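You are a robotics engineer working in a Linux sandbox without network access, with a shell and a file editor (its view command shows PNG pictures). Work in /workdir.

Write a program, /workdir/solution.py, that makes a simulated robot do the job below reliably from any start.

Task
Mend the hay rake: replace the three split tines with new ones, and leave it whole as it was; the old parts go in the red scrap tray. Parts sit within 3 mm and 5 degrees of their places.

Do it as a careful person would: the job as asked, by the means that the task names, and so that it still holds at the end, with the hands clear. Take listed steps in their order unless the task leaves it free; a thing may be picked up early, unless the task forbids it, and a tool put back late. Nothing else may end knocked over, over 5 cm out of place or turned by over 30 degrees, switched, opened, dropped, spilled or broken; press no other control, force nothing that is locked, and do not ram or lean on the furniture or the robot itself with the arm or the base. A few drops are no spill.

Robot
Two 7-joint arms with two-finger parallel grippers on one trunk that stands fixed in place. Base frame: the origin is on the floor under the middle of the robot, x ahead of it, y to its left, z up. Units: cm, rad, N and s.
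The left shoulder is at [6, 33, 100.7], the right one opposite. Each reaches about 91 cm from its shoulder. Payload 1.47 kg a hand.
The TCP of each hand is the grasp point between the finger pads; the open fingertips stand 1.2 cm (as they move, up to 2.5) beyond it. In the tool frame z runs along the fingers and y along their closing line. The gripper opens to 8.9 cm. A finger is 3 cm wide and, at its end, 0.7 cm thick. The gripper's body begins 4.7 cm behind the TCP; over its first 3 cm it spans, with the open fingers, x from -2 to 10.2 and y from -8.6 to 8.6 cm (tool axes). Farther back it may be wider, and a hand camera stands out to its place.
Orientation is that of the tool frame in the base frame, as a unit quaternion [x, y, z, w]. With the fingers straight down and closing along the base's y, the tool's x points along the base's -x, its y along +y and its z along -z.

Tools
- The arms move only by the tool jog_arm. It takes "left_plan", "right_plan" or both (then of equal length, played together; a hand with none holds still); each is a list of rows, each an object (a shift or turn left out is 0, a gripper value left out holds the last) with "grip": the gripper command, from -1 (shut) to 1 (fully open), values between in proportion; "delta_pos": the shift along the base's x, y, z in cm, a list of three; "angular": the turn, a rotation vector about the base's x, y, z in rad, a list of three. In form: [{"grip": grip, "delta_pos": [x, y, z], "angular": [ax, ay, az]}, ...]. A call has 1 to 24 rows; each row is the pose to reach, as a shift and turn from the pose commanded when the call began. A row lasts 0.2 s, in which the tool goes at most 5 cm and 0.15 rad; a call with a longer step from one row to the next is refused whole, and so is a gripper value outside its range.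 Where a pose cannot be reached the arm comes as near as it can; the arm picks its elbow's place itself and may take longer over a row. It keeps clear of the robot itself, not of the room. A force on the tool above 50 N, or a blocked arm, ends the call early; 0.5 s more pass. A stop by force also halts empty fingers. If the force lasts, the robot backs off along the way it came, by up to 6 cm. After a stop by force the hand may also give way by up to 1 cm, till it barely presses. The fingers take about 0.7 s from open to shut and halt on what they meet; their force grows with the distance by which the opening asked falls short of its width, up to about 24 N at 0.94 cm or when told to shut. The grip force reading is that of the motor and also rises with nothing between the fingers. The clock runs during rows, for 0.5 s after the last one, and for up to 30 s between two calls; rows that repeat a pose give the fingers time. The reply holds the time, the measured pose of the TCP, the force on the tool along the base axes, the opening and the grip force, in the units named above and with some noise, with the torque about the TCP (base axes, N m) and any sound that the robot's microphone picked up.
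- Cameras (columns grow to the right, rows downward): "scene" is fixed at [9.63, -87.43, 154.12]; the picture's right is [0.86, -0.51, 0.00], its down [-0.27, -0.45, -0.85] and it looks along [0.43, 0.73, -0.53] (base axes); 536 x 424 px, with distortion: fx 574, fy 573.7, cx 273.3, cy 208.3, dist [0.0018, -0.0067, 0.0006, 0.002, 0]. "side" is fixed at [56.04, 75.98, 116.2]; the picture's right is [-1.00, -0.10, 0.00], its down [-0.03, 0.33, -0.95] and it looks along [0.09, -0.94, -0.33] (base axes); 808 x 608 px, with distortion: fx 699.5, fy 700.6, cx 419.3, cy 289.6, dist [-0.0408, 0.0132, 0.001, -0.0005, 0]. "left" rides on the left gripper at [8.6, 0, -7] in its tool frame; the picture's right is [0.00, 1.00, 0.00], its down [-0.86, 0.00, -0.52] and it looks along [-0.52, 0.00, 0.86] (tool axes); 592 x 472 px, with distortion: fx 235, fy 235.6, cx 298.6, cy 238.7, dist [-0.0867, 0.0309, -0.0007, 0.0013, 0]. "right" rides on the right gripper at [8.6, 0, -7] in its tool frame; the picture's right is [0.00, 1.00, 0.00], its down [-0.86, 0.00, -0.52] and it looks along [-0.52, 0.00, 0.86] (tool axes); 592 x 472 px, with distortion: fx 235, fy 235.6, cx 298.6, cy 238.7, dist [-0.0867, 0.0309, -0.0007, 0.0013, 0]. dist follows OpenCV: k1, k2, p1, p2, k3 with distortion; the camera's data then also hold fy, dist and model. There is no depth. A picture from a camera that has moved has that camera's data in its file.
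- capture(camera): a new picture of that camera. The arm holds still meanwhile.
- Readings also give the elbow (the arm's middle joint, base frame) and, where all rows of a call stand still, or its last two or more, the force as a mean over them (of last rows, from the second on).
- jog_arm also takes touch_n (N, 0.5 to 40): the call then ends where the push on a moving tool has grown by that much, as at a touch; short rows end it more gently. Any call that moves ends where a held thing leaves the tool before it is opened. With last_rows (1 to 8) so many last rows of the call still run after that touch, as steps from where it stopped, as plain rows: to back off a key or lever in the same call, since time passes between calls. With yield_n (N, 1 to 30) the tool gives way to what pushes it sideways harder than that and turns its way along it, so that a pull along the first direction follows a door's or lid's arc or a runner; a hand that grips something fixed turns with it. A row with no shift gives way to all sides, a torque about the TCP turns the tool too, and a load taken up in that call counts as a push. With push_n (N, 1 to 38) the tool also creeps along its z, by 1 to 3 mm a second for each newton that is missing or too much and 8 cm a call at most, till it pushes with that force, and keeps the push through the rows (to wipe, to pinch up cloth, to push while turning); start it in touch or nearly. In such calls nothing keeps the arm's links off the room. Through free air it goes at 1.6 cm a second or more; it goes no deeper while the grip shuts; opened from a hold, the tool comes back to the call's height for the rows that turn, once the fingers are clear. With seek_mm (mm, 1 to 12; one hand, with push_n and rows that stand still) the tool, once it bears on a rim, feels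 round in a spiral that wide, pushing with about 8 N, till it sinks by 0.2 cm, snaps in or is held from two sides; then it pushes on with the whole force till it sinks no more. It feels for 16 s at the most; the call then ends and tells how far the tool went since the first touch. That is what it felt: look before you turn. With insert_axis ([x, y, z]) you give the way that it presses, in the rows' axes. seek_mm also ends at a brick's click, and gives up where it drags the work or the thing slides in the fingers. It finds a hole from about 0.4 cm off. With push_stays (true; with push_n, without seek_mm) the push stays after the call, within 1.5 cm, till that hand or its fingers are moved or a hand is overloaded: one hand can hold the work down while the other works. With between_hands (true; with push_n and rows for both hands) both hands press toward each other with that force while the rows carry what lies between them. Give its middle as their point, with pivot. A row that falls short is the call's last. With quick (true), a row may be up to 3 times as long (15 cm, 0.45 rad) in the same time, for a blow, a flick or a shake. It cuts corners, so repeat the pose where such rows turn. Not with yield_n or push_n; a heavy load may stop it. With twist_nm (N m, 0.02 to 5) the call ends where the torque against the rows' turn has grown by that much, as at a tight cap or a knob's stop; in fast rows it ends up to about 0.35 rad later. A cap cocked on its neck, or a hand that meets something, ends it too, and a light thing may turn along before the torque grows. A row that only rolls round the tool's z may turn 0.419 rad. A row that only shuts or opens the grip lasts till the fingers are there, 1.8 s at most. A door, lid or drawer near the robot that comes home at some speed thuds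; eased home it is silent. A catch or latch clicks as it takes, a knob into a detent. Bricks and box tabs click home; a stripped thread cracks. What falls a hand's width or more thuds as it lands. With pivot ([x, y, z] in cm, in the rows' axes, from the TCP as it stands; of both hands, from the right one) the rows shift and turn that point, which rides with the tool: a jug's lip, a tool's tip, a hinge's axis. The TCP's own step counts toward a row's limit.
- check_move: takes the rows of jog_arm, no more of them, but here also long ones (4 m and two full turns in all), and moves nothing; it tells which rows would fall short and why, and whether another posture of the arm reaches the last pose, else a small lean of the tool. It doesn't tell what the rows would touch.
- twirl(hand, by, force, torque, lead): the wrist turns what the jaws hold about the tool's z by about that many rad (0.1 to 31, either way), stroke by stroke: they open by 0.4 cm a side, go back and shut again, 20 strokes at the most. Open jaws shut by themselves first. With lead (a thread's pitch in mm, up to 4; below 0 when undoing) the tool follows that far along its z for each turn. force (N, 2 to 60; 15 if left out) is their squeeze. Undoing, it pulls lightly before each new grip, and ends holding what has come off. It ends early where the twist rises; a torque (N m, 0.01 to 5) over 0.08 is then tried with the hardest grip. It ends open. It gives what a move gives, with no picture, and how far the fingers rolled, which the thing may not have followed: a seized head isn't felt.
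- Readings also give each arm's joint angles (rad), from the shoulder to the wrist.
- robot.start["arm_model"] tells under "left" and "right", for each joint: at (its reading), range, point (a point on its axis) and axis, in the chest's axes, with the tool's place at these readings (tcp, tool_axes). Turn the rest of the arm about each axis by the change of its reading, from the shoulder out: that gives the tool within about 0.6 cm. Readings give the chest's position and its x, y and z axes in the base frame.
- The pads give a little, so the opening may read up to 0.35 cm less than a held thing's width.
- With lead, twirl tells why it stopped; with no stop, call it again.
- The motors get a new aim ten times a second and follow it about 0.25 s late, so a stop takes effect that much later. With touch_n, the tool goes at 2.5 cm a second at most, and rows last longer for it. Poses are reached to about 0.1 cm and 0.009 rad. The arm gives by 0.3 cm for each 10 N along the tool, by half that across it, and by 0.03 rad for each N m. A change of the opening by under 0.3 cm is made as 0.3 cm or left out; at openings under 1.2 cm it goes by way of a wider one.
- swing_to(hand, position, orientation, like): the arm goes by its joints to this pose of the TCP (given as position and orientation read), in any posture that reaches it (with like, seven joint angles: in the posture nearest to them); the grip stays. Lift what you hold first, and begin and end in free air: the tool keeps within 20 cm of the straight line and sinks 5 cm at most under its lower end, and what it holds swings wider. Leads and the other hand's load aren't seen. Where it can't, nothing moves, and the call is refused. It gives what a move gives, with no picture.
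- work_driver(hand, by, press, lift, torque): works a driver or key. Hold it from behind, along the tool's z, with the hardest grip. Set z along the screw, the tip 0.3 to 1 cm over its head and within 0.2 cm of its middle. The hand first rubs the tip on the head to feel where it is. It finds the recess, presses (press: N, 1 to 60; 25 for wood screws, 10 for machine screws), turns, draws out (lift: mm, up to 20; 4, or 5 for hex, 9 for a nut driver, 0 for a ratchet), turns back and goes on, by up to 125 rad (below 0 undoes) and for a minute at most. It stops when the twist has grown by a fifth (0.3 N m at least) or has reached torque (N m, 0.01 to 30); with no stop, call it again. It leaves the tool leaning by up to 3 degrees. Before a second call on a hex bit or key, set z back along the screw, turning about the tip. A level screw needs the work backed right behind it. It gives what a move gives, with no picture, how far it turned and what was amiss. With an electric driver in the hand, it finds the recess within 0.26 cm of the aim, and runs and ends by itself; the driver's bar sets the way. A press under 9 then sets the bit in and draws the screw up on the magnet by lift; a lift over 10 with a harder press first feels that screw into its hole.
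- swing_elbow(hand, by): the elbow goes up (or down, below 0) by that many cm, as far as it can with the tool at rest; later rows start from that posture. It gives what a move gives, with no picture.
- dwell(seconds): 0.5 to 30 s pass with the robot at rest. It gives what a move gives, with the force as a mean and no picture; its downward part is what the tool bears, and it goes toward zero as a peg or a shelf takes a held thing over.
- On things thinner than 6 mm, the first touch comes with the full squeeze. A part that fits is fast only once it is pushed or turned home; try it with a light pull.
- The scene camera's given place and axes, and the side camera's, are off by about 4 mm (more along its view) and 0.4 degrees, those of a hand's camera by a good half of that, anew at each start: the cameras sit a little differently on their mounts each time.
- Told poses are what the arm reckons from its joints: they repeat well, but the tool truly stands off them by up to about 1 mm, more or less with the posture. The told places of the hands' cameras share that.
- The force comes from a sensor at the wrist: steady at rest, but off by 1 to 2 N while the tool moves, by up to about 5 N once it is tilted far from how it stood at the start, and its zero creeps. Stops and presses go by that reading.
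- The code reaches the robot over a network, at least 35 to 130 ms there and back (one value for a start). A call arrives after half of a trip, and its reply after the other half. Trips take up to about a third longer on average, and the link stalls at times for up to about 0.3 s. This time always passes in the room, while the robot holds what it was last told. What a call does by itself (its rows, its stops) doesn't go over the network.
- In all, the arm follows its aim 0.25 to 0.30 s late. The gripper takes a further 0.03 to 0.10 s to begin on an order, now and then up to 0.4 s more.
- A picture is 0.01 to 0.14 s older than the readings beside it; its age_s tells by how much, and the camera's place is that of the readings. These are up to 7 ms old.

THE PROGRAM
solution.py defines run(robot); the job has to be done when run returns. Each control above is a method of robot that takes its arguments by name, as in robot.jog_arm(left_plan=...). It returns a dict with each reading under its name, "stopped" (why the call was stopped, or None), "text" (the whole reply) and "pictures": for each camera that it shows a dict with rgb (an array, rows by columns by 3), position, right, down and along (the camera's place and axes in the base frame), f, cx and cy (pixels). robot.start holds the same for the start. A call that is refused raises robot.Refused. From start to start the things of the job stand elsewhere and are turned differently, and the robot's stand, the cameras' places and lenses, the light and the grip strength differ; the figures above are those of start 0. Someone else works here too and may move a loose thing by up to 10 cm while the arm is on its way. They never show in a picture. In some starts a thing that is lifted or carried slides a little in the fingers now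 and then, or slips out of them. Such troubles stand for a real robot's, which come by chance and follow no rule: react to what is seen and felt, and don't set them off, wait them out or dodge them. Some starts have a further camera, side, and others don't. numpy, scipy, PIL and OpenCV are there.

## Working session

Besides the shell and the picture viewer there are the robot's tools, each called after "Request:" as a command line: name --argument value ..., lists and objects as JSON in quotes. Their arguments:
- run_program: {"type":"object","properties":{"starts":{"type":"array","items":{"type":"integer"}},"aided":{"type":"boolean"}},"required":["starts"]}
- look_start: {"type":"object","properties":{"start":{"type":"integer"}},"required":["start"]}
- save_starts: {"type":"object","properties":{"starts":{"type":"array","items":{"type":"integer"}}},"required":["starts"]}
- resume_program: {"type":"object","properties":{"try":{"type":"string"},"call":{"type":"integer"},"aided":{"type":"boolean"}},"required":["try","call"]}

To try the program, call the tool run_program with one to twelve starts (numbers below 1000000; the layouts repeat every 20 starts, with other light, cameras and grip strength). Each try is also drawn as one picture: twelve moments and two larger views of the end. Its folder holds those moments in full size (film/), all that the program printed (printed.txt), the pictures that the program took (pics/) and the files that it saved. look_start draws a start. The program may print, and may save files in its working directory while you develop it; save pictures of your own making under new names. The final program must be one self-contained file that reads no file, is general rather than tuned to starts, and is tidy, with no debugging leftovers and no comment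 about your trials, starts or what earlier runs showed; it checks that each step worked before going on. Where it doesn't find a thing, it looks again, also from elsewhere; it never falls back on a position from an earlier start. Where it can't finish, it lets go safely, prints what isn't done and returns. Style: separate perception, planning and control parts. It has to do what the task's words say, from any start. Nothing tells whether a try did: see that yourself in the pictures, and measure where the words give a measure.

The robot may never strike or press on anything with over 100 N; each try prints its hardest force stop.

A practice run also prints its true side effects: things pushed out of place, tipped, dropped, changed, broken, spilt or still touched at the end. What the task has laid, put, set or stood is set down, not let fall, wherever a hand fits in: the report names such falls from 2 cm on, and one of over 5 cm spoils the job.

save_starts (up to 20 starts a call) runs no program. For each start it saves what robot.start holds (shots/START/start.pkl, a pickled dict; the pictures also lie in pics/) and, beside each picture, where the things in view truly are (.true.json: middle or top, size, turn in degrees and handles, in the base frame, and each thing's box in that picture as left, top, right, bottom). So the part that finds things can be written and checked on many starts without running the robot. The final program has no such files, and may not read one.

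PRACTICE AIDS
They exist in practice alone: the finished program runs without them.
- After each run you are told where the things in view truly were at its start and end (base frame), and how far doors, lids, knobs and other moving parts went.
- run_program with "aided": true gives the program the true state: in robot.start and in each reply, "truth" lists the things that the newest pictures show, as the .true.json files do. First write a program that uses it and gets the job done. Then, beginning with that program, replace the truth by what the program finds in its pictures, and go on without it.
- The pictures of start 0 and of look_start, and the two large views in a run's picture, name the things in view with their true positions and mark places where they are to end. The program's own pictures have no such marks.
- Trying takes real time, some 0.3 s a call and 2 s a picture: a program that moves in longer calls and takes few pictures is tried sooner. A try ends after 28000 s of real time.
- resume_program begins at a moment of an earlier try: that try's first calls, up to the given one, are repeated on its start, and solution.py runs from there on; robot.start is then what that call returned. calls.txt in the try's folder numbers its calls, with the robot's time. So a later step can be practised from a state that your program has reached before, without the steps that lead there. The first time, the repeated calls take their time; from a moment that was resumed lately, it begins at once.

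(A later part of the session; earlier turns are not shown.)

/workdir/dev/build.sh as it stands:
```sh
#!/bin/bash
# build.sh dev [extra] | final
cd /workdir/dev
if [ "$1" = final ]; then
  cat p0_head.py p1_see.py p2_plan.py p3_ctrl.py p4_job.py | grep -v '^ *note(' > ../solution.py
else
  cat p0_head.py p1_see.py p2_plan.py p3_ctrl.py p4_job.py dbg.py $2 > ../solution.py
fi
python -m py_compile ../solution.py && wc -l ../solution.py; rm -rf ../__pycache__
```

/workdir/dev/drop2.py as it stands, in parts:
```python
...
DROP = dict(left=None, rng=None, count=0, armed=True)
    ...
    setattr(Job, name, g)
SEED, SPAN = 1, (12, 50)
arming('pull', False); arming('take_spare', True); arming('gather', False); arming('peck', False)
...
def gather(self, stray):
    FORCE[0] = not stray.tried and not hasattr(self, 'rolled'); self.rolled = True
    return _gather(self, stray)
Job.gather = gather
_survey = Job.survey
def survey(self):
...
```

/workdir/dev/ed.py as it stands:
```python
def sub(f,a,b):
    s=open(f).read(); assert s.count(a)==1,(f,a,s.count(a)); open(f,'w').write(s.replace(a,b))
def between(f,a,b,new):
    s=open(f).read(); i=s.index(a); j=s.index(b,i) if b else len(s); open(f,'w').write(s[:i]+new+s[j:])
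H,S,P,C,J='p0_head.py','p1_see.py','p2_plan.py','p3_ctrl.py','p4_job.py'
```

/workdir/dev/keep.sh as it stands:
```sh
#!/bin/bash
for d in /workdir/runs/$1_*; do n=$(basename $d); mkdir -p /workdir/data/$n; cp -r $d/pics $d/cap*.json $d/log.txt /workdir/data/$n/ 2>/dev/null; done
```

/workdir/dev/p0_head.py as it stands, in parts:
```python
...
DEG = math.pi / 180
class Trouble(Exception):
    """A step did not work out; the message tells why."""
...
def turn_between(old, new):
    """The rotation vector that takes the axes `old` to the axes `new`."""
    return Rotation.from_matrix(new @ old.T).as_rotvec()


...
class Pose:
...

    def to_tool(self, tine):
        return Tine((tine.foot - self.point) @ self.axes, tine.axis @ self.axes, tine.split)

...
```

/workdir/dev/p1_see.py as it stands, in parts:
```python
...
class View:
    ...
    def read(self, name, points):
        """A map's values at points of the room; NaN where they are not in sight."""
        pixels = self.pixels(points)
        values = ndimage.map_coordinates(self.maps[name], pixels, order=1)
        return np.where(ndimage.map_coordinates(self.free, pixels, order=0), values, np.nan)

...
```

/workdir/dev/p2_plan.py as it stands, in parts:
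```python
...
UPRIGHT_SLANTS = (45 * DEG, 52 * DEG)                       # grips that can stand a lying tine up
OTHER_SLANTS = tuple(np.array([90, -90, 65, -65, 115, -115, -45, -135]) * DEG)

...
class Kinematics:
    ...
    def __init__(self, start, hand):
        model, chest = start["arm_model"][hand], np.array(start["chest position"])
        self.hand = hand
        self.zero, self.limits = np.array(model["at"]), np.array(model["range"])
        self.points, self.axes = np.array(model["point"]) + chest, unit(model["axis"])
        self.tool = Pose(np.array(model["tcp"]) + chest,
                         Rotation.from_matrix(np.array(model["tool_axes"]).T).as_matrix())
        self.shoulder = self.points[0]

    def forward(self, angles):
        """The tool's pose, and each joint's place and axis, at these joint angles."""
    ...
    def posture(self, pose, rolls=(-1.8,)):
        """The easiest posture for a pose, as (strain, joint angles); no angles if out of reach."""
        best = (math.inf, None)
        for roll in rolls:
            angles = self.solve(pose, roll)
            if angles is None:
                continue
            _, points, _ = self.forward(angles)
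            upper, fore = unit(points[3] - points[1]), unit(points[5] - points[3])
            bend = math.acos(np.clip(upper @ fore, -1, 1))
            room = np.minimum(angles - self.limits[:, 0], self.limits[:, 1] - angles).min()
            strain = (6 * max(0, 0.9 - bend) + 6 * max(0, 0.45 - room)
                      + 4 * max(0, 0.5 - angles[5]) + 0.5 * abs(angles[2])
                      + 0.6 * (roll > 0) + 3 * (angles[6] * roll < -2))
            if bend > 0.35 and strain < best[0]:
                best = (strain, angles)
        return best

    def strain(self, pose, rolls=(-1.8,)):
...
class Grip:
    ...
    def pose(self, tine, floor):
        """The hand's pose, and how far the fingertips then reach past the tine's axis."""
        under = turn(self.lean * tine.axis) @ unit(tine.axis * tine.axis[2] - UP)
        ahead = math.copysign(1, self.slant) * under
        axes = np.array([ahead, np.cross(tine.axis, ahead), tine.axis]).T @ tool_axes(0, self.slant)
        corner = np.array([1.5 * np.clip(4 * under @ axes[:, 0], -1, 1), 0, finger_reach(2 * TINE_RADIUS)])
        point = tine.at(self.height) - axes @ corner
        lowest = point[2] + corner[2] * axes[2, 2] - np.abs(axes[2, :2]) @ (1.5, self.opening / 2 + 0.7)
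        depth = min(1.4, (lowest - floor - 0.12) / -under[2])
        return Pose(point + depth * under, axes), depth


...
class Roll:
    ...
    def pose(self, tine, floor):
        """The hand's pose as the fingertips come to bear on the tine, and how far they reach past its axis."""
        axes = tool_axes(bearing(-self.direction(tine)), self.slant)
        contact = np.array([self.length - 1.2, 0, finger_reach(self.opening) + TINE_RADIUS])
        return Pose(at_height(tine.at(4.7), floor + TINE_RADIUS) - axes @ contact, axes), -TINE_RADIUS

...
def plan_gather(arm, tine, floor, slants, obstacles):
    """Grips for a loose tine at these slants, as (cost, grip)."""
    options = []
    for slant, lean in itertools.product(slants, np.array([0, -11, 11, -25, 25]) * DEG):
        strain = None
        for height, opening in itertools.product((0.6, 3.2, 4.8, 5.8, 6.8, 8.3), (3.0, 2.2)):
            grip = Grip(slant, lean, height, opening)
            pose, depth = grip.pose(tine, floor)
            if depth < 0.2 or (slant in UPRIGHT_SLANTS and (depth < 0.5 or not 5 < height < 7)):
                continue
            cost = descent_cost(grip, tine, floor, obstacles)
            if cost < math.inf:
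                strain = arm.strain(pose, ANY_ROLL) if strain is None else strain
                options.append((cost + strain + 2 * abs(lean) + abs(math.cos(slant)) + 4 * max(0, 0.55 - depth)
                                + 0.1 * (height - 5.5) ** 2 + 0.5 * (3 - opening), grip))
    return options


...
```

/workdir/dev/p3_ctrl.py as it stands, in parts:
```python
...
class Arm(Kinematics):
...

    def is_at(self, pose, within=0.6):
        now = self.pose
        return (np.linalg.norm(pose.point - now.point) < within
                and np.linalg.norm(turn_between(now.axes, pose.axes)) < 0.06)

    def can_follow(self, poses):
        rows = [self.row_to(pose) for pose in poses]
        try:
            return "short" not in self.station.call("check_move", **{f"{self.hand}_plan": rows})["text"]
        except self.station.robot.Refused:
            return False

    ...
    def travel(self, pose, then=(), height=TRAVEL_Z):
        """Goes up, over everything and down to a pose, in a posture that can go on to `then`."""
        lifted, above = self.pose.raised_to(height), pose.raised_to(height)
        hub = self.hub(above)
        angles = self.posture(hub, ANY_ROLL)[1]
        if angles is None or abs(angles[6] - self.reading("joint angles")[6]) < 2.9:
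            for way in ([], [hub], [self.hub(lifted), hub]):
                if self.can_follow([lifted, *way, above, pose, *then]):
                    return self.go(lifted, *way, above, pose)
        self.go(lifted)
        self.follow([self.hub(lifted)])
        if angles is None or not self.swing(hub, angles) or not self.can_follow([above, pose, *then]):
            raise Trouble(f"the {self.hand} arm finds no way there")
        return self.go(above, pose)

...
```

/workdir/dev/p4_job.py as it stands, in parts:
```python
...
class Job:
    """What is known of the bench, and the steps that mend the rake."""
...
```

```bash
cd /workdir/dev; python - <<'E'
from ed import *
sub(H,'''    def to_tool(self, tine):''','''    def is_near(self, other, distance, angle):
        return (np.linalg.norm(other.point - self.point) < distance
                and np.linalg.norm(turn_between(self.axes, other.axes)) < angle)

    def to_tool(self, tine):''')
between(C,'    def is_at(self','    def can_follow','''    def is_at(self, pose, distance=0.6):
        return self.pose.is_near(pose, distance, 0.06)

''')
sub(P,'''        self.shoulder = self.points[0]
''','''        self.shoulder = self.points[0]
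        self.dead_ends = []         # poses that the robot itself has been in the way of
''')
sub(P,'''                best = (strain, angles)
        return best
''','''                best = (strain, angles)
        return best[0] + 5 * sum(pose.is_near(other, 6, 25 * DEG) for other in self.dead_ends), best[1]
''')
sub(C,'''            raise Trouble(f"the {self.hand} arm finds no way there")''','''            self.dead_ends.append(above)
            raise Trouble(f"the {self.hand} arm finds no way there")''')
sub(P,'(lowest - floor - 0.12) / -under[2])','(lowest - floor - 0.12) / max(-under[2], 0.05))')
sub(P,'np.array([0, -11, 11, -25, 25]) * DEG):\n        strain = None','np.array([0, -11, 11, -25, 25, -55, 55, -90, 90]) * DEG):\n        strain = None')
sub(P,'-45, -135]','-45, 135, -135]')
sub('drop2.py',"FORCE[0] = not stray.tried and not hasattr(self, 'rolled'); self.rolled = True","FORCE[0] = not stray.tried and DROP['rng'].random() < 0.5")
sub('drop2.py',"SEED, SPAN = 1, (12, 50)","SEED, SPAN = 2, (12, 45)")
s=open('drop2.py').read(); s=s[:s.index('_survey = ')]+'''_pull = Job.pull
def pull(self, index):
    _pull(self, index); DROP['armed'] = index == 7; DROP['left'] = None
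Job.pull = pull
'''
open('drop3.py','w').write(s)
E
./build.sh dev drop3.py
```

```text
1863 ../solution.py
```

Request:
run_program --starts '[101,104,108,113,115,117]' --aided true

```text
start 101: the program ran to its end; ended at 1285 s after 758 calls; force stops 0; side effects: none; picture: runs/013_start101/film.png
truly, at the start (base frame, cm): ash tine middle [53.7, 31.3, 82.5], turned -96.0 degrees; ash tine middle [67.5, 43.1, 80.3], turned -74.0 degrees; ash tine middle [52.6, 20.2, 82.5], turned -96.0 degrees; ash tine middle [52.0, 14.6, 82.5], turned -96.0 degrees; ash tine middle [51.5, 9.0, 82.5], turned -96.0 degrees; ash tine middle [68.9, 38.3, 80.3], turned -74.0 degrees; ash tine middle [70.3, 33.5, 80.3], turned -74.0 degrees; ash tine middle [49.8, -7.7, 82.5], turned -96.0 degrees; ash tine middle [49.2, -13.2, 82.5], turned -96.0 degrees; split tine middle [53.2, 25.8, 82.5], turned -96.0 degrees; split tine middle [50.9, 3.5, 82.5], turned -96.0 degrees; split tine middle [50.4, -2.1, 82.5], turned -96.0 degrees; red scrap tray top [59.9, -22.0, 74.4], turned -96.0 degrees; tine block middle [68.9, 38.3, 75.5], turned -74.0 degrees; red scrap tray middle [59.9, -22.0, 75.5], turned -96.0 degrees
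truly, at the end (base frame, cm): ash tine middle [53.7, 31.3, 82.5], turned -96.0 degrees; ash tine middle [53.2, 25.8, 82.5], turned -74.0 degrees; ash tine middle [52.6, 20.2, 82.5], turned -96.0 degrees; ash tine middle [52.0, 14.6, 82.5], turned -96.0 degrees; ash tine middle [51.5, 9.0, 82.5], turned -96.0 degrees; ash tine middle [50.9, 3.5, 82.5], turned 124.0 degrees; ash tine middle [81.2, 44.4, 74.7], turned -168.0 degrees; ash tine middle [49.8, -7.7, 82.5], turned -96.0 degrees; ash tine middle [49.2, -13.2, 82.5], turned -96.0 degrees; split tine middle [60.2, -19.5, 75.1], turned -6.0 degrees; split tine middle [57.7, -19.3, 75.1], turned 176.0 degrees; split tine middle [63.0, -19.8, 75.1], turned 175.0 degrees; red scrap tray top [59.9, -21.9, 74.4], turned -96.0 degrees
discard: the right hand did not get there (injected: the held thing left the tool)
search: a fallen tine is not to be seen
search: a fallen tine is not to be seen
insert: the left hand did not get there (injected: the held thing left the tool)
insert: the left hand did not get there (injected: the held thing left the tool)
gather: there is no way to grip the fallen tine
gather: there is no way to grip the fallen tine
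insert: the left hand did not get there (injected: the held thing left the tool)
gather: there is no way to grip the fallen tine
gather: there is no way to grip the fallen tine
Not done: hole 3 holds no tine

start 104: the program ran to its end; ended at 1015 s after 623 calls; force stops 0; side effects: none; picture: runs/013_start104/film.png
truly, at the start (base frame, cm): ash tine middle [45.9, 24.7, 82.5], turned -93.0 degrees; ash tine middle [53.8, 40.9, 80.3], turned -75.0 degrees; ash tine middle [45.4, 13.5, 82.5], turned -93.0 degrees; ash tine middle [45.1, 8.0, 82.5], turned -93.0 degrees; ash tine middle [44.8, 2.4, 82.5], turned -93.0 degrees; ash tine middle [55.1, 36.1, 80.3], turned -75.0 degrees; ash tine middle [56.4, 31.3, 80.3], turned -75.0 degrees; ash tine middle [44.1, -14.4, 82.5], turned -93.0 degrees; ash tine middle [43.8, -20.0, 82.5], turned -93.0 degrees; split tine middle [45.6, 19.1, 82.5], turned -93.0 degrees; split tine middle [44.6, -3.2, 82.5], turned -93.0 degrees; split tine middle [44.3, -8.8, 82.5], turned -93.0 degrees; red scrap tray top [54.9, -28.1, 74.4], turned -93.0 degrees; red scrap tray middle [54.9, -28.1, 75.5], turned -93.0 degrees; tine block middle [55.1, 36.1, 75.5], turned -75.0 degrees; hay rake leaflet middle [77.5, -0.1, 87.3], turned -100.0 degrees
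truly, at the end (base frame, cm): ash tine middle [45.9, 24.7, 82.5], turned -93.0 degrees; ash tine middle [45.6, 19.1, 82.5], turned 155.0 degrees; ash tine middle [45.4, 13.5, 82.5], turned -93.0 degrees; ash tine middle [45.1, 8.0, 82.5], turned -93.0 degrees; ash tine middle [44.8, 2.4, 82.5], turned -93.0 degrees; ash tine middle [44.6, -3.2, 82.5], turned -103.0 degrees; ash tine middle [44.3, -8.8, 82.5], turned -50.0 degrees; ash tine middle [44.1, -14.4, 82.5], turned -93.0 degrees; ash tine middle [43.8, -20.0, 82.5], turned -93.0 degrees; split tine middle [54.5, -30.6, 75.1], turned 178.0 degrees; split tine middle [57.8, -25.6, 75.1], turned 176.0 degrees; split tine middle [52.7, -25.5, 75.1], turned 177.0 degrees; red scrap tray top [55.4, -28.2, 74.4], turned -92.0 degrees; tine block middle [55.1, 36.1, 75.5], turned -75.0 degrees; red scrap tray middle [55.4, -28.2, 75.5], turned -92.0 degrees
discard: the right hand did not get there (injected: the held thing left the tool)
insert: the left hand did not get there (injected: the held thing left the tool)
insert: the left hand did not get there (injected: the held thing left the tool)
insert: the left hand did not get there (injected: the held thing left the tool)
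insert: the left hand did not get there (injected: the held thing left the tool)
The rake is mended.

start 108: the program ran to its end; ended at 1220 s after 757 calls; force stops 0; side effects: none; picture: runs/013_start108/film.png
truly, at the start (base frame, cm): ash tine middle [44.0, 21.6, 82.5], turned -92.0 degrees; ash tine middle [62.3, 21.2, 80.3], turned -76.0 degrees; ash tine middle [43.7, 10.4, 82.5], turned -92.0 degrees; ash tine middle [43.5, 4.8, 82.5], turned -92.0 degrees; ash tine middle [43.4, -0.8, 82.5], turned -92.0 degrees; ash tine middle [63.5, 16.4, 80.3], turned -76.0 degrees; ash tine middle [64.8, 11.6, 80.3], turned -76.0 degrees; ash tine middle [42.9, -17.6, 82.5], turned -92.0 degrees; ash tine middle [42.7, -23.2, 82.5], turned -92.0 degrees; split tine middle [43.8, 16.0, 82.5], turned -92.0 degrees; split tine middle [43.2, -6.4, 82.5], turned -92.0 degrees; split tine middle [43.0, -12.0, 82.5], turned -92.0 degrees; red scrap tray top [54.0, -31.1, 74.4], turned -92.0 degrees; tine block middle [63.5, 16.4, 75.5], turned -76.0 degrees; red scrap tray middle [54.0, -31.1, 75.5], turned -92.0 degrees
truly, at the end (base frame, cm): ash tine middle [44.0, 21.6, 82.5], turned -92.0 degrees; ash tine middle [43.8, 16.0, 82.5], turned 150.0 degrees; ash tine middle [43.7, 10.4, 82.5], turned -92.0 degrees; ash tine middle [43.5, 4.8, 82.5], turned -92.0 degrees; ash tine middle [43.4, -0.8, 82.5], turned -92.0 degrees; ash tine middle [43.2, -6.4, 82.5], turned 160.0 degrees; ash tine middle [43.0, -12.0, 82.5], turned -39.0 degrees; ash tine middle [42.9, -17.6, 82.5], turned -92.0 degrees; ash tine middle [42.7, -23.2, 82.5], turned -92.0 degrees; split tine middle [54.0, -34.1, 75.1], turned 178.0 degrees; split tine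 middle [56.4, -28.6, 75.1], turned 180.0 degrees; split tine middle [51.4, -28.5, 75.1], turned 178.0 degrees; red scrap tray top [54.0, -31.1, 74.4], turned -92.0 degrees; red scrap tray middle [54.0, -31.1, 75.5], turned -92.0 degrees
discard: the right hand did not get there (injected: the held thing left the tool)
insert: the left hand did not get there (injected: the held thing left the tool)
insert: the left hand did not get there (injected: the held thing left the tool)
search: a fallen tine is not to be seen
insert: the left hand did not get there (injected: the held thing left the tool)
press: the new tine does not stand in its hole
gather: the fallen tine lies the other way round
The rake is mended.

start 113: the program ran to its end; ended at 1120 s after 630 calls; force stops 0; side effects: none; picture: runs/013_start113/film.png
truly, at the start (base frame, cm): ash tine middle [51.0, 36.6, 82.5], turned -89.0 degrees; ash tine middle [58.8, 45.1, 80.3], turned -52.0 degrees; ash tine middle [51.2, 25.4, 82.5], turned -89.0 degrees; ash tine middle [51.3, 19.8, 82.5], turned -89.0 degrees; ash tine middle [51.4, 14.2, 82.5], turned -89.0 degrees; ash tine middle [61.9, 41.2, 80.3], turned -52.0 degrees; ash tine middle [65.0, 37.2, 80.3], turned -52.0 degrees; ash tine middle [51.7, -2.5, 82.5], turned -89.0 degrees; ash tine middle [51.8, -8.1, 82.5], turned -89.0 degrees; split tine middle [51.1, 31.0, 82.5], turned -89.0 degrees; split tine middle [51.5, 8.6, 82.5], turned -89.0 degrees; split tine middle [51.6, 3.0, 82.5], turned -89.0 degrees; red scrap tray top [63.5, -15.5, 74.4], turned -89.0 degrees; tine block middle [61.9, 41.2, 75.5], turned -52.0 degrees; red scrap tray middle [63.5, -15.5, 75.5], turned -89.0 degrees
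truly, at the end (base frame, cm): ash tine middle [51.0, 36.6, 82.5], turned -89.0 degrees; ash tine middle [51.1, 31.0, 82.5], turned -97.0 degrees; ash tine middle [51.2, 25.4, 82.5], turned -89.0 degrees; ash tine middle [51.3, 19.8, 82.5], turned -89.0 degrees; ash tine middle [51.4, 14.2, 82.5], turned -89.0 degrees; ash tine middle [51.5, 8.6, 82.5], turned -148.0 degrees; ash tine middle [51.6, 3.0, 82.5], turned -5.0 degrees; ash tine middle [51.7, -2.5, 82.5], turned -89.0 degrees; ash tine middle [51.8, -8.1, 82.5], turned -89.0 degrees; split tine middle [63.9, -13.1, 75.1], turned 1.0 degrees; split tine middle [60.7, -12.9, 75.1], turned -179.0 degrees; split tine middle [67.9, -12.9, 75.1], turned 1.0 degrees; red scrap tray top [63.5, -15.5, 74.4], turned -89.0 degrees; tine block middle [61.9, 41.2, 75.5], turned -52.0 degrees
discard: the right hand did not get there (injected: the held thing left the tool)
discard: the hand met something before it was down
discard: the hand met something before it was down
discard: the hand met something before it was down
discard: the right arm finds no way there
insert: the left hand did not get there (injected: the held thing left the tool)
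insert: the left hand did not get there (injected: the held thing left the tool)
The rake is mended.

start 115: the program ran to its end; ended at 1103 s after 641 calls; force stops 0; side effects: none; picture: runs/013_start115/film.png
truly, at the start (base frame, cm): ash tine middle [42.7, 39.3, 82.5], turned -87.0 degrees; ash tine middle [53.5, 55.0, 80.3], turned -104.0 degrees; ash tine middle [43.3, 28.1, 82.5], turned -87.0 degrees; ash tine middle [43.7, 22.6, 82.5], turned -87.0 degrees; ash tine middle [44.0, 17.0, 82.5], turned -87.0 degrees; ash tine middle [52.3, 50.1, 80.3], turned -104.0 degrees; ash tine middle [51.1, 45.3, 80.3], turned -104.0 degrees; ash tine middle [44.9, 0.2, 82.5], turned -87.0 degrees; ash tine middle [45.3, -5.4, 82.5], turned -87.0 degrees; split tine middle [43.0, 33.7, 82.5], turned -87.0 degrees; split tine middle [44.3, 11.4, 82.5], turned -87.0 degrees; split tine middle [44.6, 5.8, 82.5], turned -87.0 degrees; red scrap tray top [57.2, -12.3, 74.4], turned -87.0 degrees; tine block middle [52.3, 50.1, 75.5], turned -104.0 degrees; red scrap tray middle [57.2, -12.3, 75.5], turned -87.0 degrees; hay rake leaflet middle [77.7, 29.2, 87.3], turned -93.0 degrees
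truly, at the end (base frame, cm): ash tine middle [42.7, 39.3, 82.5], turned -87.0 degrees; ash tine middle [44.6, 5.8, 82.5], turned 83.0 degrees; ash tine middle [43.3, 28.1, 82.5], turned -87.0 degrees; ash tine middle [43.7, 22.6, 82.5], turned -87.0 degrees; ash tine middle [44.0, 17.0, 82.5], turned -87.0 degrees; ash tine middle [43.0, 33.7, 82.5], turned -177.0 degrees; ash tine middle [44.3, 11.4, 82.5], turned 55.0 degrees; ash tine middle [44.9, 0.2, 82.5], turned -87.0 degrees; ash tine middle [45.3, -5.4, 82.5], turned -87.0 degrees; split tine middle [57.6, -14.8, 75.1], turned -176.0 degrees; split tine middle [54.6, -10.2, 75.1], turned -176.0 degrees; split tine middle [60.3, -9.8, 75.1], turned -174.0 degrees; red scrap tray top [57.5, -12.3, 74.4], turned -86.0 degrees; tine block middle [51.8, 50.4, 75.5], turned -106.0 degrees
discard: the right hand did not get there (injected: the held thing left the tool)
discard: the hand met something before it was down
discard: the right arm finds no way there
insert: the left hand did not get there (injected: the held thing left the tool)
insert: the left hand did not get there (injected: the held thing left the tool)
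insert: the left hand did not get there (injected: the held thing left the tool)
gather: the fingers did not close on the tine
The rake is mended.

start 117: the program ran to its end; ended at 1313 s after 817 calls; force stops 0; side effects: none; picture: runs/013_start117/film.png
truly, at the start (base frame, cm): ash tine middle [50.8, 31.4, 82.5], turned -87.0 degrees; ash tine middle [56.7, 44.8, 80.3], turned -65.0 degrees; ash tine middle [51.3, 20.2, 82.5], turned -87.0 degrees; ash tine middle [51.6, 14.6, 82.5], turned -87.0 degrees; ash tine middle [51.8, 9.0, 82.5], turned -87.0 degrees; ash tine middle [58.8, 40.3, 80.3], turned -65.0 degrees; ash tine middle [60.9, 35.7, 80.3], turned -65.0 degrees; ash tine middle [52.6, -7.8, 82.5], turned -87.0 degrees; ash tine middle [52.8, -13.4, 82.5], turned -87.0 degrees; split tine middle [51.0, 25.8, 82.5], turned -87.0 degrees; split tine middle [52.1, 3.4, 82.5], turned -87.0 degrees; split tine middle [52.3, -2.2, 82.5], turned -87.0 degrees; red scrap tray top [64.6, -20.5, 74.4], turned -87.0 degrees; tine block middle [58.8, 40.3, 75.5], turned -65.0 degrees; red scrap tray middle [64.6, -20.5, 75.5], turned -87.0 degrees
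truly, at the end (base frame, cm): ash tine middle [50.8, 31.4, 82.5], turned -87.0 degrees; ash tine middle [51.0, 25.8, 82.5], turned -161.0 degrees; ash tine middle [51.3, 20.2, 82.5], turned -87.0 degrees; ash tine middle [51.6, 14.6, 82.5], turned -87.0 degrees; ash tine middle [51.8, 9.0, 82.5], turned -87.0 degrees; ash tine middle [72.5, 24.5, 74.7], turned -7.0 degrees; ash tine middle [71.2, 11.1, 74.7], turned 173.0 degrees; ash tine middle [52.6, -7.8, 82.5], turned -87.0 degrees; ash tine middle [52.8, -13.4, 82.5], turned -87.0 degrees; split tine middle [62.0, -23.1, 75.9], turned 11.0 degrees; split tine middle [61.9, -17.9, 75.2], turned -178.0 degrees; split tine middle [67.1, -17.7, 75.1], turned -178.0 degrees; red scrap tray top [64.6, -20.5, 74.4], turned -87.0 degrees; tine block middle [58.4, 40.4, 75.5], turned -66.0 degrees
discard: the right hand did not get there (injected: the held thing left the tool)
discard: the hand met something before it was down
insert: the left hand did not get there (injected: the held thing left the tool)
search: a fallen tine is not to be seen
gather: the left hand did not get there (stopped in row 5 (left hand): the force on the tool changed by as much as was asked; the commanded pose now lies on the row's line, as far along as the tool got)
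search: a fallen tine is not to be seen
insert: the left hand did not get there (injected: the held thing left the tool)
insert: the left hand did not get there (injected: the held thing left the tool)
search: a fallen tine is not to be seen
search: a fallen tine is not to be seen
insert: the left hand did not get there (injected: the held thing left the tool)
insert: the left hand did not get there (injected: the held thing left the tool)
insert: the left hand did not get there (injected: the held thing left the tool)
insert: the left hand did not get there (injected: the held thing left the tool)
insert: the left hand did not get there (injected: the held thing left the tool)
search: a fallen tine is not to be seen
search: a fallen tine is not to be seen
gather: there is no way to grip the fallen tine
gather: there is no way to grip the fallen tine
gather: there is no way to grip the fallen tine
gather: there is no way to grip the fallen tine
search: a fallen tine is not to be seen
search: a fallen tine is not to be seen
Not done: hole 3 holds no tine; hole 4 holds no tine
```

```bash
cd /workdir/dev && ./keep.sh 013; cat build.sh; wc -l p*.py; ./build.sh final; cat p0_head.py
```

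```text
#!/bin/bash
# build.sh dev [extra] | final
cd /workdir/dev
if [ "$1" = final ]; then
  cat p0_head.py p1_see.py p2_plan.py p3_ctrl.py p4_job.py | grep -v '^ *note(' > ../solution.py
else
  cat p0_head.py p1_see.py p2_plan.py p3_ctrl.py p4_job.py dbg.py $2 > ../solution.py
fi
python -m py_compile ../solution.py && wc -l ../solution.py; rm -rf ../__pycache__
  243 p0_head.py
  461 p1_see.py
  371 p2_plan.py
  164 p3_ctrl.py
  554 p4_job.py
 1793 total
1775 ../solution.py
"""Mend the hay rake: pull the split tines, lay them in the red tray, press new ones home.

The file has four parts: perception (pictures -> places), planning (places -> hand poses),
control (hand poses -> robot calls) and the job, which ties them together and checks each step.
Units are cm, rad and N, in the robot's base frame.
"""
import copy
import itertools
import math
from collections import Counter
from dataclasses import dataclass, field

import cv2
import numpy as np
from scipy import ndimage
from scipy.spatial.transform import Rotation

# ------------------------------------------------------------------ the parts and the workplace

BENCH_Z = 74.0
BENCH_X, BENCH_Y = (28.0, 98.0), (-56.0, 72.0)      # the area that is searched

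TINE_LENGTH, TINE_RADIUS, TENON_LENGTH = 11.0, 0.7, 2.2
# A tine's outline, from the foot up: (height, radius).
TINE_OUTLINE = np.array([(0.0, 0.3), (0.25, 0.5), (2.19, 0.5), (2.2, 0.7), (7.2, 0.7),
                         (10.7, 0.4), (11.0, 0.22)])
HOLE_RADIUS = 0.55

RAKE_TINES, RAKE_PITCH, SPLIT_TINES = 9, 5.6, 3
BEAM_TOP, BEAM_HALF = BENCH_Z + 5.2, (26.0, 1.5)
RAKE_FOOT = BEAM_TOP - TENON_LENGTH
CLAMP_OFFSET = 2.5 * RAKE_PITCH

BLOCK_TOP = BENCH_Z + 3.0
BLOCK_FOOT = BLOCK_TOP - TENON_LENGTH

TRAY_FLOOR, TRAY_RIM = BENCH_Z + 0.4, BENCH_Z + 3.0
TRAY_OUTER, TRAY_BASE, TRAY_INNER = (10.0, 6.5), (9.6, 6.1), (9.2, 5.7)     # half sizes

LEAFLET_HALF_WIDTH, LEAFLET_LENGTH, LEAFLET_LEAN = 21.15, 29.5, math.radians(30)

FULL_OPENING = 8.9
CAMERA_MOUNT = np.array([8.6, 0.0, -7.0])            # in the frame of the tool
PAD_MIDDLE = np.array([0.0, 0.0, 1.3])               # where shut fingers bear on a tine
HANDS = ("left", "right")
OUTWARD = {"left": 1.0, "right": -1.0}               # the sign of y on each hand's own side
UP = np.array([0.0, 0.0, 1.0])
DEG = math.pi / 180


class Trouble(Exception):
    """A step did not work out; the message tells why."""


def unit(vector):
    vector = np.asarray(vector, float)
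    return vector / np.linalg.norm(vector, axis=-1, keepdims=True)


def heading(angle):
    """The level unit vector at this angle from the base's x."""
    return np.array([math.cos(angle), math.sin(angle), 0.0])


def bearing(vector):
    return math.atan2(vector[1], vector[0])


def at_height(point, z):
    return np.array([point[0], point[1], z], float)


def turn(rotation_vector):
    return Rotation.from_rotvec(rotation_vector).as_matrix()


def turn_between(old, new):
    """The rotation vector that takes the axes `old` to the axes `new`."""
    return Rotation.from_matrix(new @ old.T).as_rotvec()


def tine_radius(height):
    return np.interp(height, *TINE_OUTLINE.T)


@dataclass(eq=False)
class Pose:
    """A place and axes (as columns) of the tool."""
    point: np.ndarray
    axes: np.ndarray

    def shifted(self, shift):
        return Pose(self.point + shift, self.axes)

    def backed(self, distance):
        return self.shifted(-distance * self.axes[:, 2])

    def raised_to(self, z):
        return Pose(at_height(self.point, max(z, self.point[2])), self.axes)

    def is_near(self, other, distance, angle):
        return (np.linalg.norm(other.point - self.point) < distance
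                and np.linalg.norm(turn_between(self.axes, other.axes)) < angle)

    def to_tool(self, tine):
        return Tine((tine.foot - self.point) @ self.axes, tine.axis @ self.axes, tine.split)

    def to_base(self, tine):
        return Tine(self.point + self.axes @ tine.foot, self.axes @ tine.axis, tine.split)


@dataclass(eq=False)
class Tine:
    """A tine: the middle of its foot, and the direction from the foot to the tip."""
    foot: np.ndarray
    axis: np.ndarray
    split: bool = False

    def at(self, height):
        return self.foot + np.multiply.outer(height, self.axis)

    @property
    def middle(self):
        return self.at(TINE_LENGTH / 2)

    def centred(self):
        """A tine in the tool's frame, once the fingers have shut on it."""
        return Tine(self.foot * [1, 0, 1], unit(self.axis * [1, 0, 1]), self.split)

    def reversed(self):
        return Tine(self.at(TINE_LENGTH), -self.axis, self.split)

    def moved(self, pivot, rotation_vector, shift=0.0):
        rotation = turn(rotation_vector)
        return Tine(pivot + rotation @ (self.foot - pivot) + shift, rotation @ self.axis, self.split)


@dataclass(eq=False)
class Oblong:
    """A long thing on the bench: its middle, and the bearing of its long side."""
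    middle: np.ndarray
    angle: float

    @property
    def along(self):
        return heading(self.angle)

    @property
    def across(self):
        return heading(self.angle - math.pi / 2)

    def point(self, along, across, z):
        return (at_height(self.middle, 0) + np.multiply.outer(along, self.along)
                + np.multiply.outer(across, self.across) + np.multiply.outer(z, UP))

    def moved(self, change):
        """The same thing, shifted by x and y and turned by an angle."""
        return type(self)(self.middle + [change[0], change[1], 0], self.angle + change[2])

    def local(self, points):
        """Where points lie along and across the thing."""
        offset = np.asarray(points) - self.middle
        return np.stack([offset @ self.along, offset @ self.across], -1)


class Rake(Oblong):
    def seat(self, index):
        """A tine as it stands when it is home in the hole of that number."""
        return Tine(self.point((index - RAKE_TINES // 2) * RAKE_PITCH, 0, RAKE_FOOT), UP)


def finger_reach(opening):
    """How far the fingertips stand beyond the tool's point at this opening."""
    return 2.45 - 1.25 * (opening / FULL_OPENING) ** 3


def hand_boxes(opening):
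    """The hand as boxes in the tool's frame: rows of (low corner, high corner)."""
    half, tip = opening / 2, finger_reach(opening)
    boxes = [((0, -2.4, -13), (10.8, 2.4, -4.7)),                                 # camera
             ((-4.6, -5.5, -27), (4.6, 5.5, -10)),                                # wrist
             ((-2.6, -half - 5.3, -10), (2.6, half + 5.3, -4.6))]                 # body
    for thick, low, high in ((0.7, 1.2, 0), (1.3, 4.3, 1.2), (2.4, 5.3, 4.3), (3.5, tip + 4.7, 5.3)):
        boxes.append(((-1.5, half, tip - low), (1.5, half + thick, tip - high)))
        boxes.append(((-1.5, -half - thick, tip - low), (1.5, -half, tip - high)))
    return np.array(boxes, float)


def balls(points, radius):
    points = np.reshape(points, (-1, 3))
    return np.c_[points, np.full(len(points), radius)]


def tine_balls(tine):
    heights = np.linspace(0.5, TINE_LENGTH - 0.4, 12)
    return np.c_[tine.at(heights), tine_radius(heights)]


def segment_gap(first, second):
    """The least distance between the axes of two tines."""
    heights = np.linspace(0, TINE_LENGTH, 12)
    return np.linalg.norm(first.at(heights)[:, None] - second.at(heights), axis=2).min()


def rake_balls(rake, filled):
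    """The beam, its two clamps and the tines in the holes `filled`, as balls (x, y, z, radius)."""
    parts = [tine_balls(rake.seat(index)) for index in filled]
    along = np.linspace(0.7 - BEAM_HALF[0], BEAM_HALF[0] - 0.7, 50)
    for across, z in itertools.product((-0.9, 0.9), (BEAM_TOP - 0.7, BEAM_TOP - 2.5)):
        parts.append(balls(rake.point(along, across, z), 0.75))
    for clamp in (-CLAMP_OFFSET, CLAMP_OFFSET):
        parts.append(balls(rake.point(clamp, np.linspace(-3.6, 3.6, 9), BEAM_TOP + 0.1), 0.85))
        for side in (-1.4, 0, 1.4):
            parts.append(balls(rake.point(clamp + side, np.linspace(-5.3, 5.3, 9), BENCH_Z + 1), 1.1))
    return np.vstack(parts)


def block_balls(feet):
    """The block under spare tines whose feet are at these places."""
    corners = [(x, y, BLOCK_TOP - BLOCK_FOOT - 1) for x in (-1.5, 0, 1.5) for y in (-1.5, 0, 1.5)]
    return balls(np.reshape(feet, (-1, 1, 3)) + corners, 1.1)


def rim_points(tray, half, z, steps=np.linspace(-1, 1, 20)):
    return np.vstack([tray.point(steps * half[0], side * half[1], z) for side in (-1, 1)]
                     + [tray.point(side * half[0], steps * half[1], z) for side in (-1, 1)])


def tray_balls(tray):
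    half = np.add(TRAY_OUTER, TRAY_INNER) / 2
    return np.vstack([balls(rim_points(tray, half, z), 0.4) for z in (TRAY_RIM - 0.4, TRAY_RIM - 1.6)])


def leaflet_points(leaflet, along, up):
    """Points of the leaning leaflet; both numbers run from -1 to 1 over it."""
    length = (up + 1) / 2 * LEAFLET_LENGTH
    return leaflet.point(along * LEAFLET_HALF_WIDTH, length * math.sin(LEAFLET_LEAN),
                         BENCH_Z + length * math.cos(LEAFLET_LEAN))


def leaflet_balls(leaflet):
    return balls(leaflet_points(leaflet, *np.meshgrid(np.linspace(-1, 1, 22), np.linspace(-1, 1, 15))), 0.5)
```

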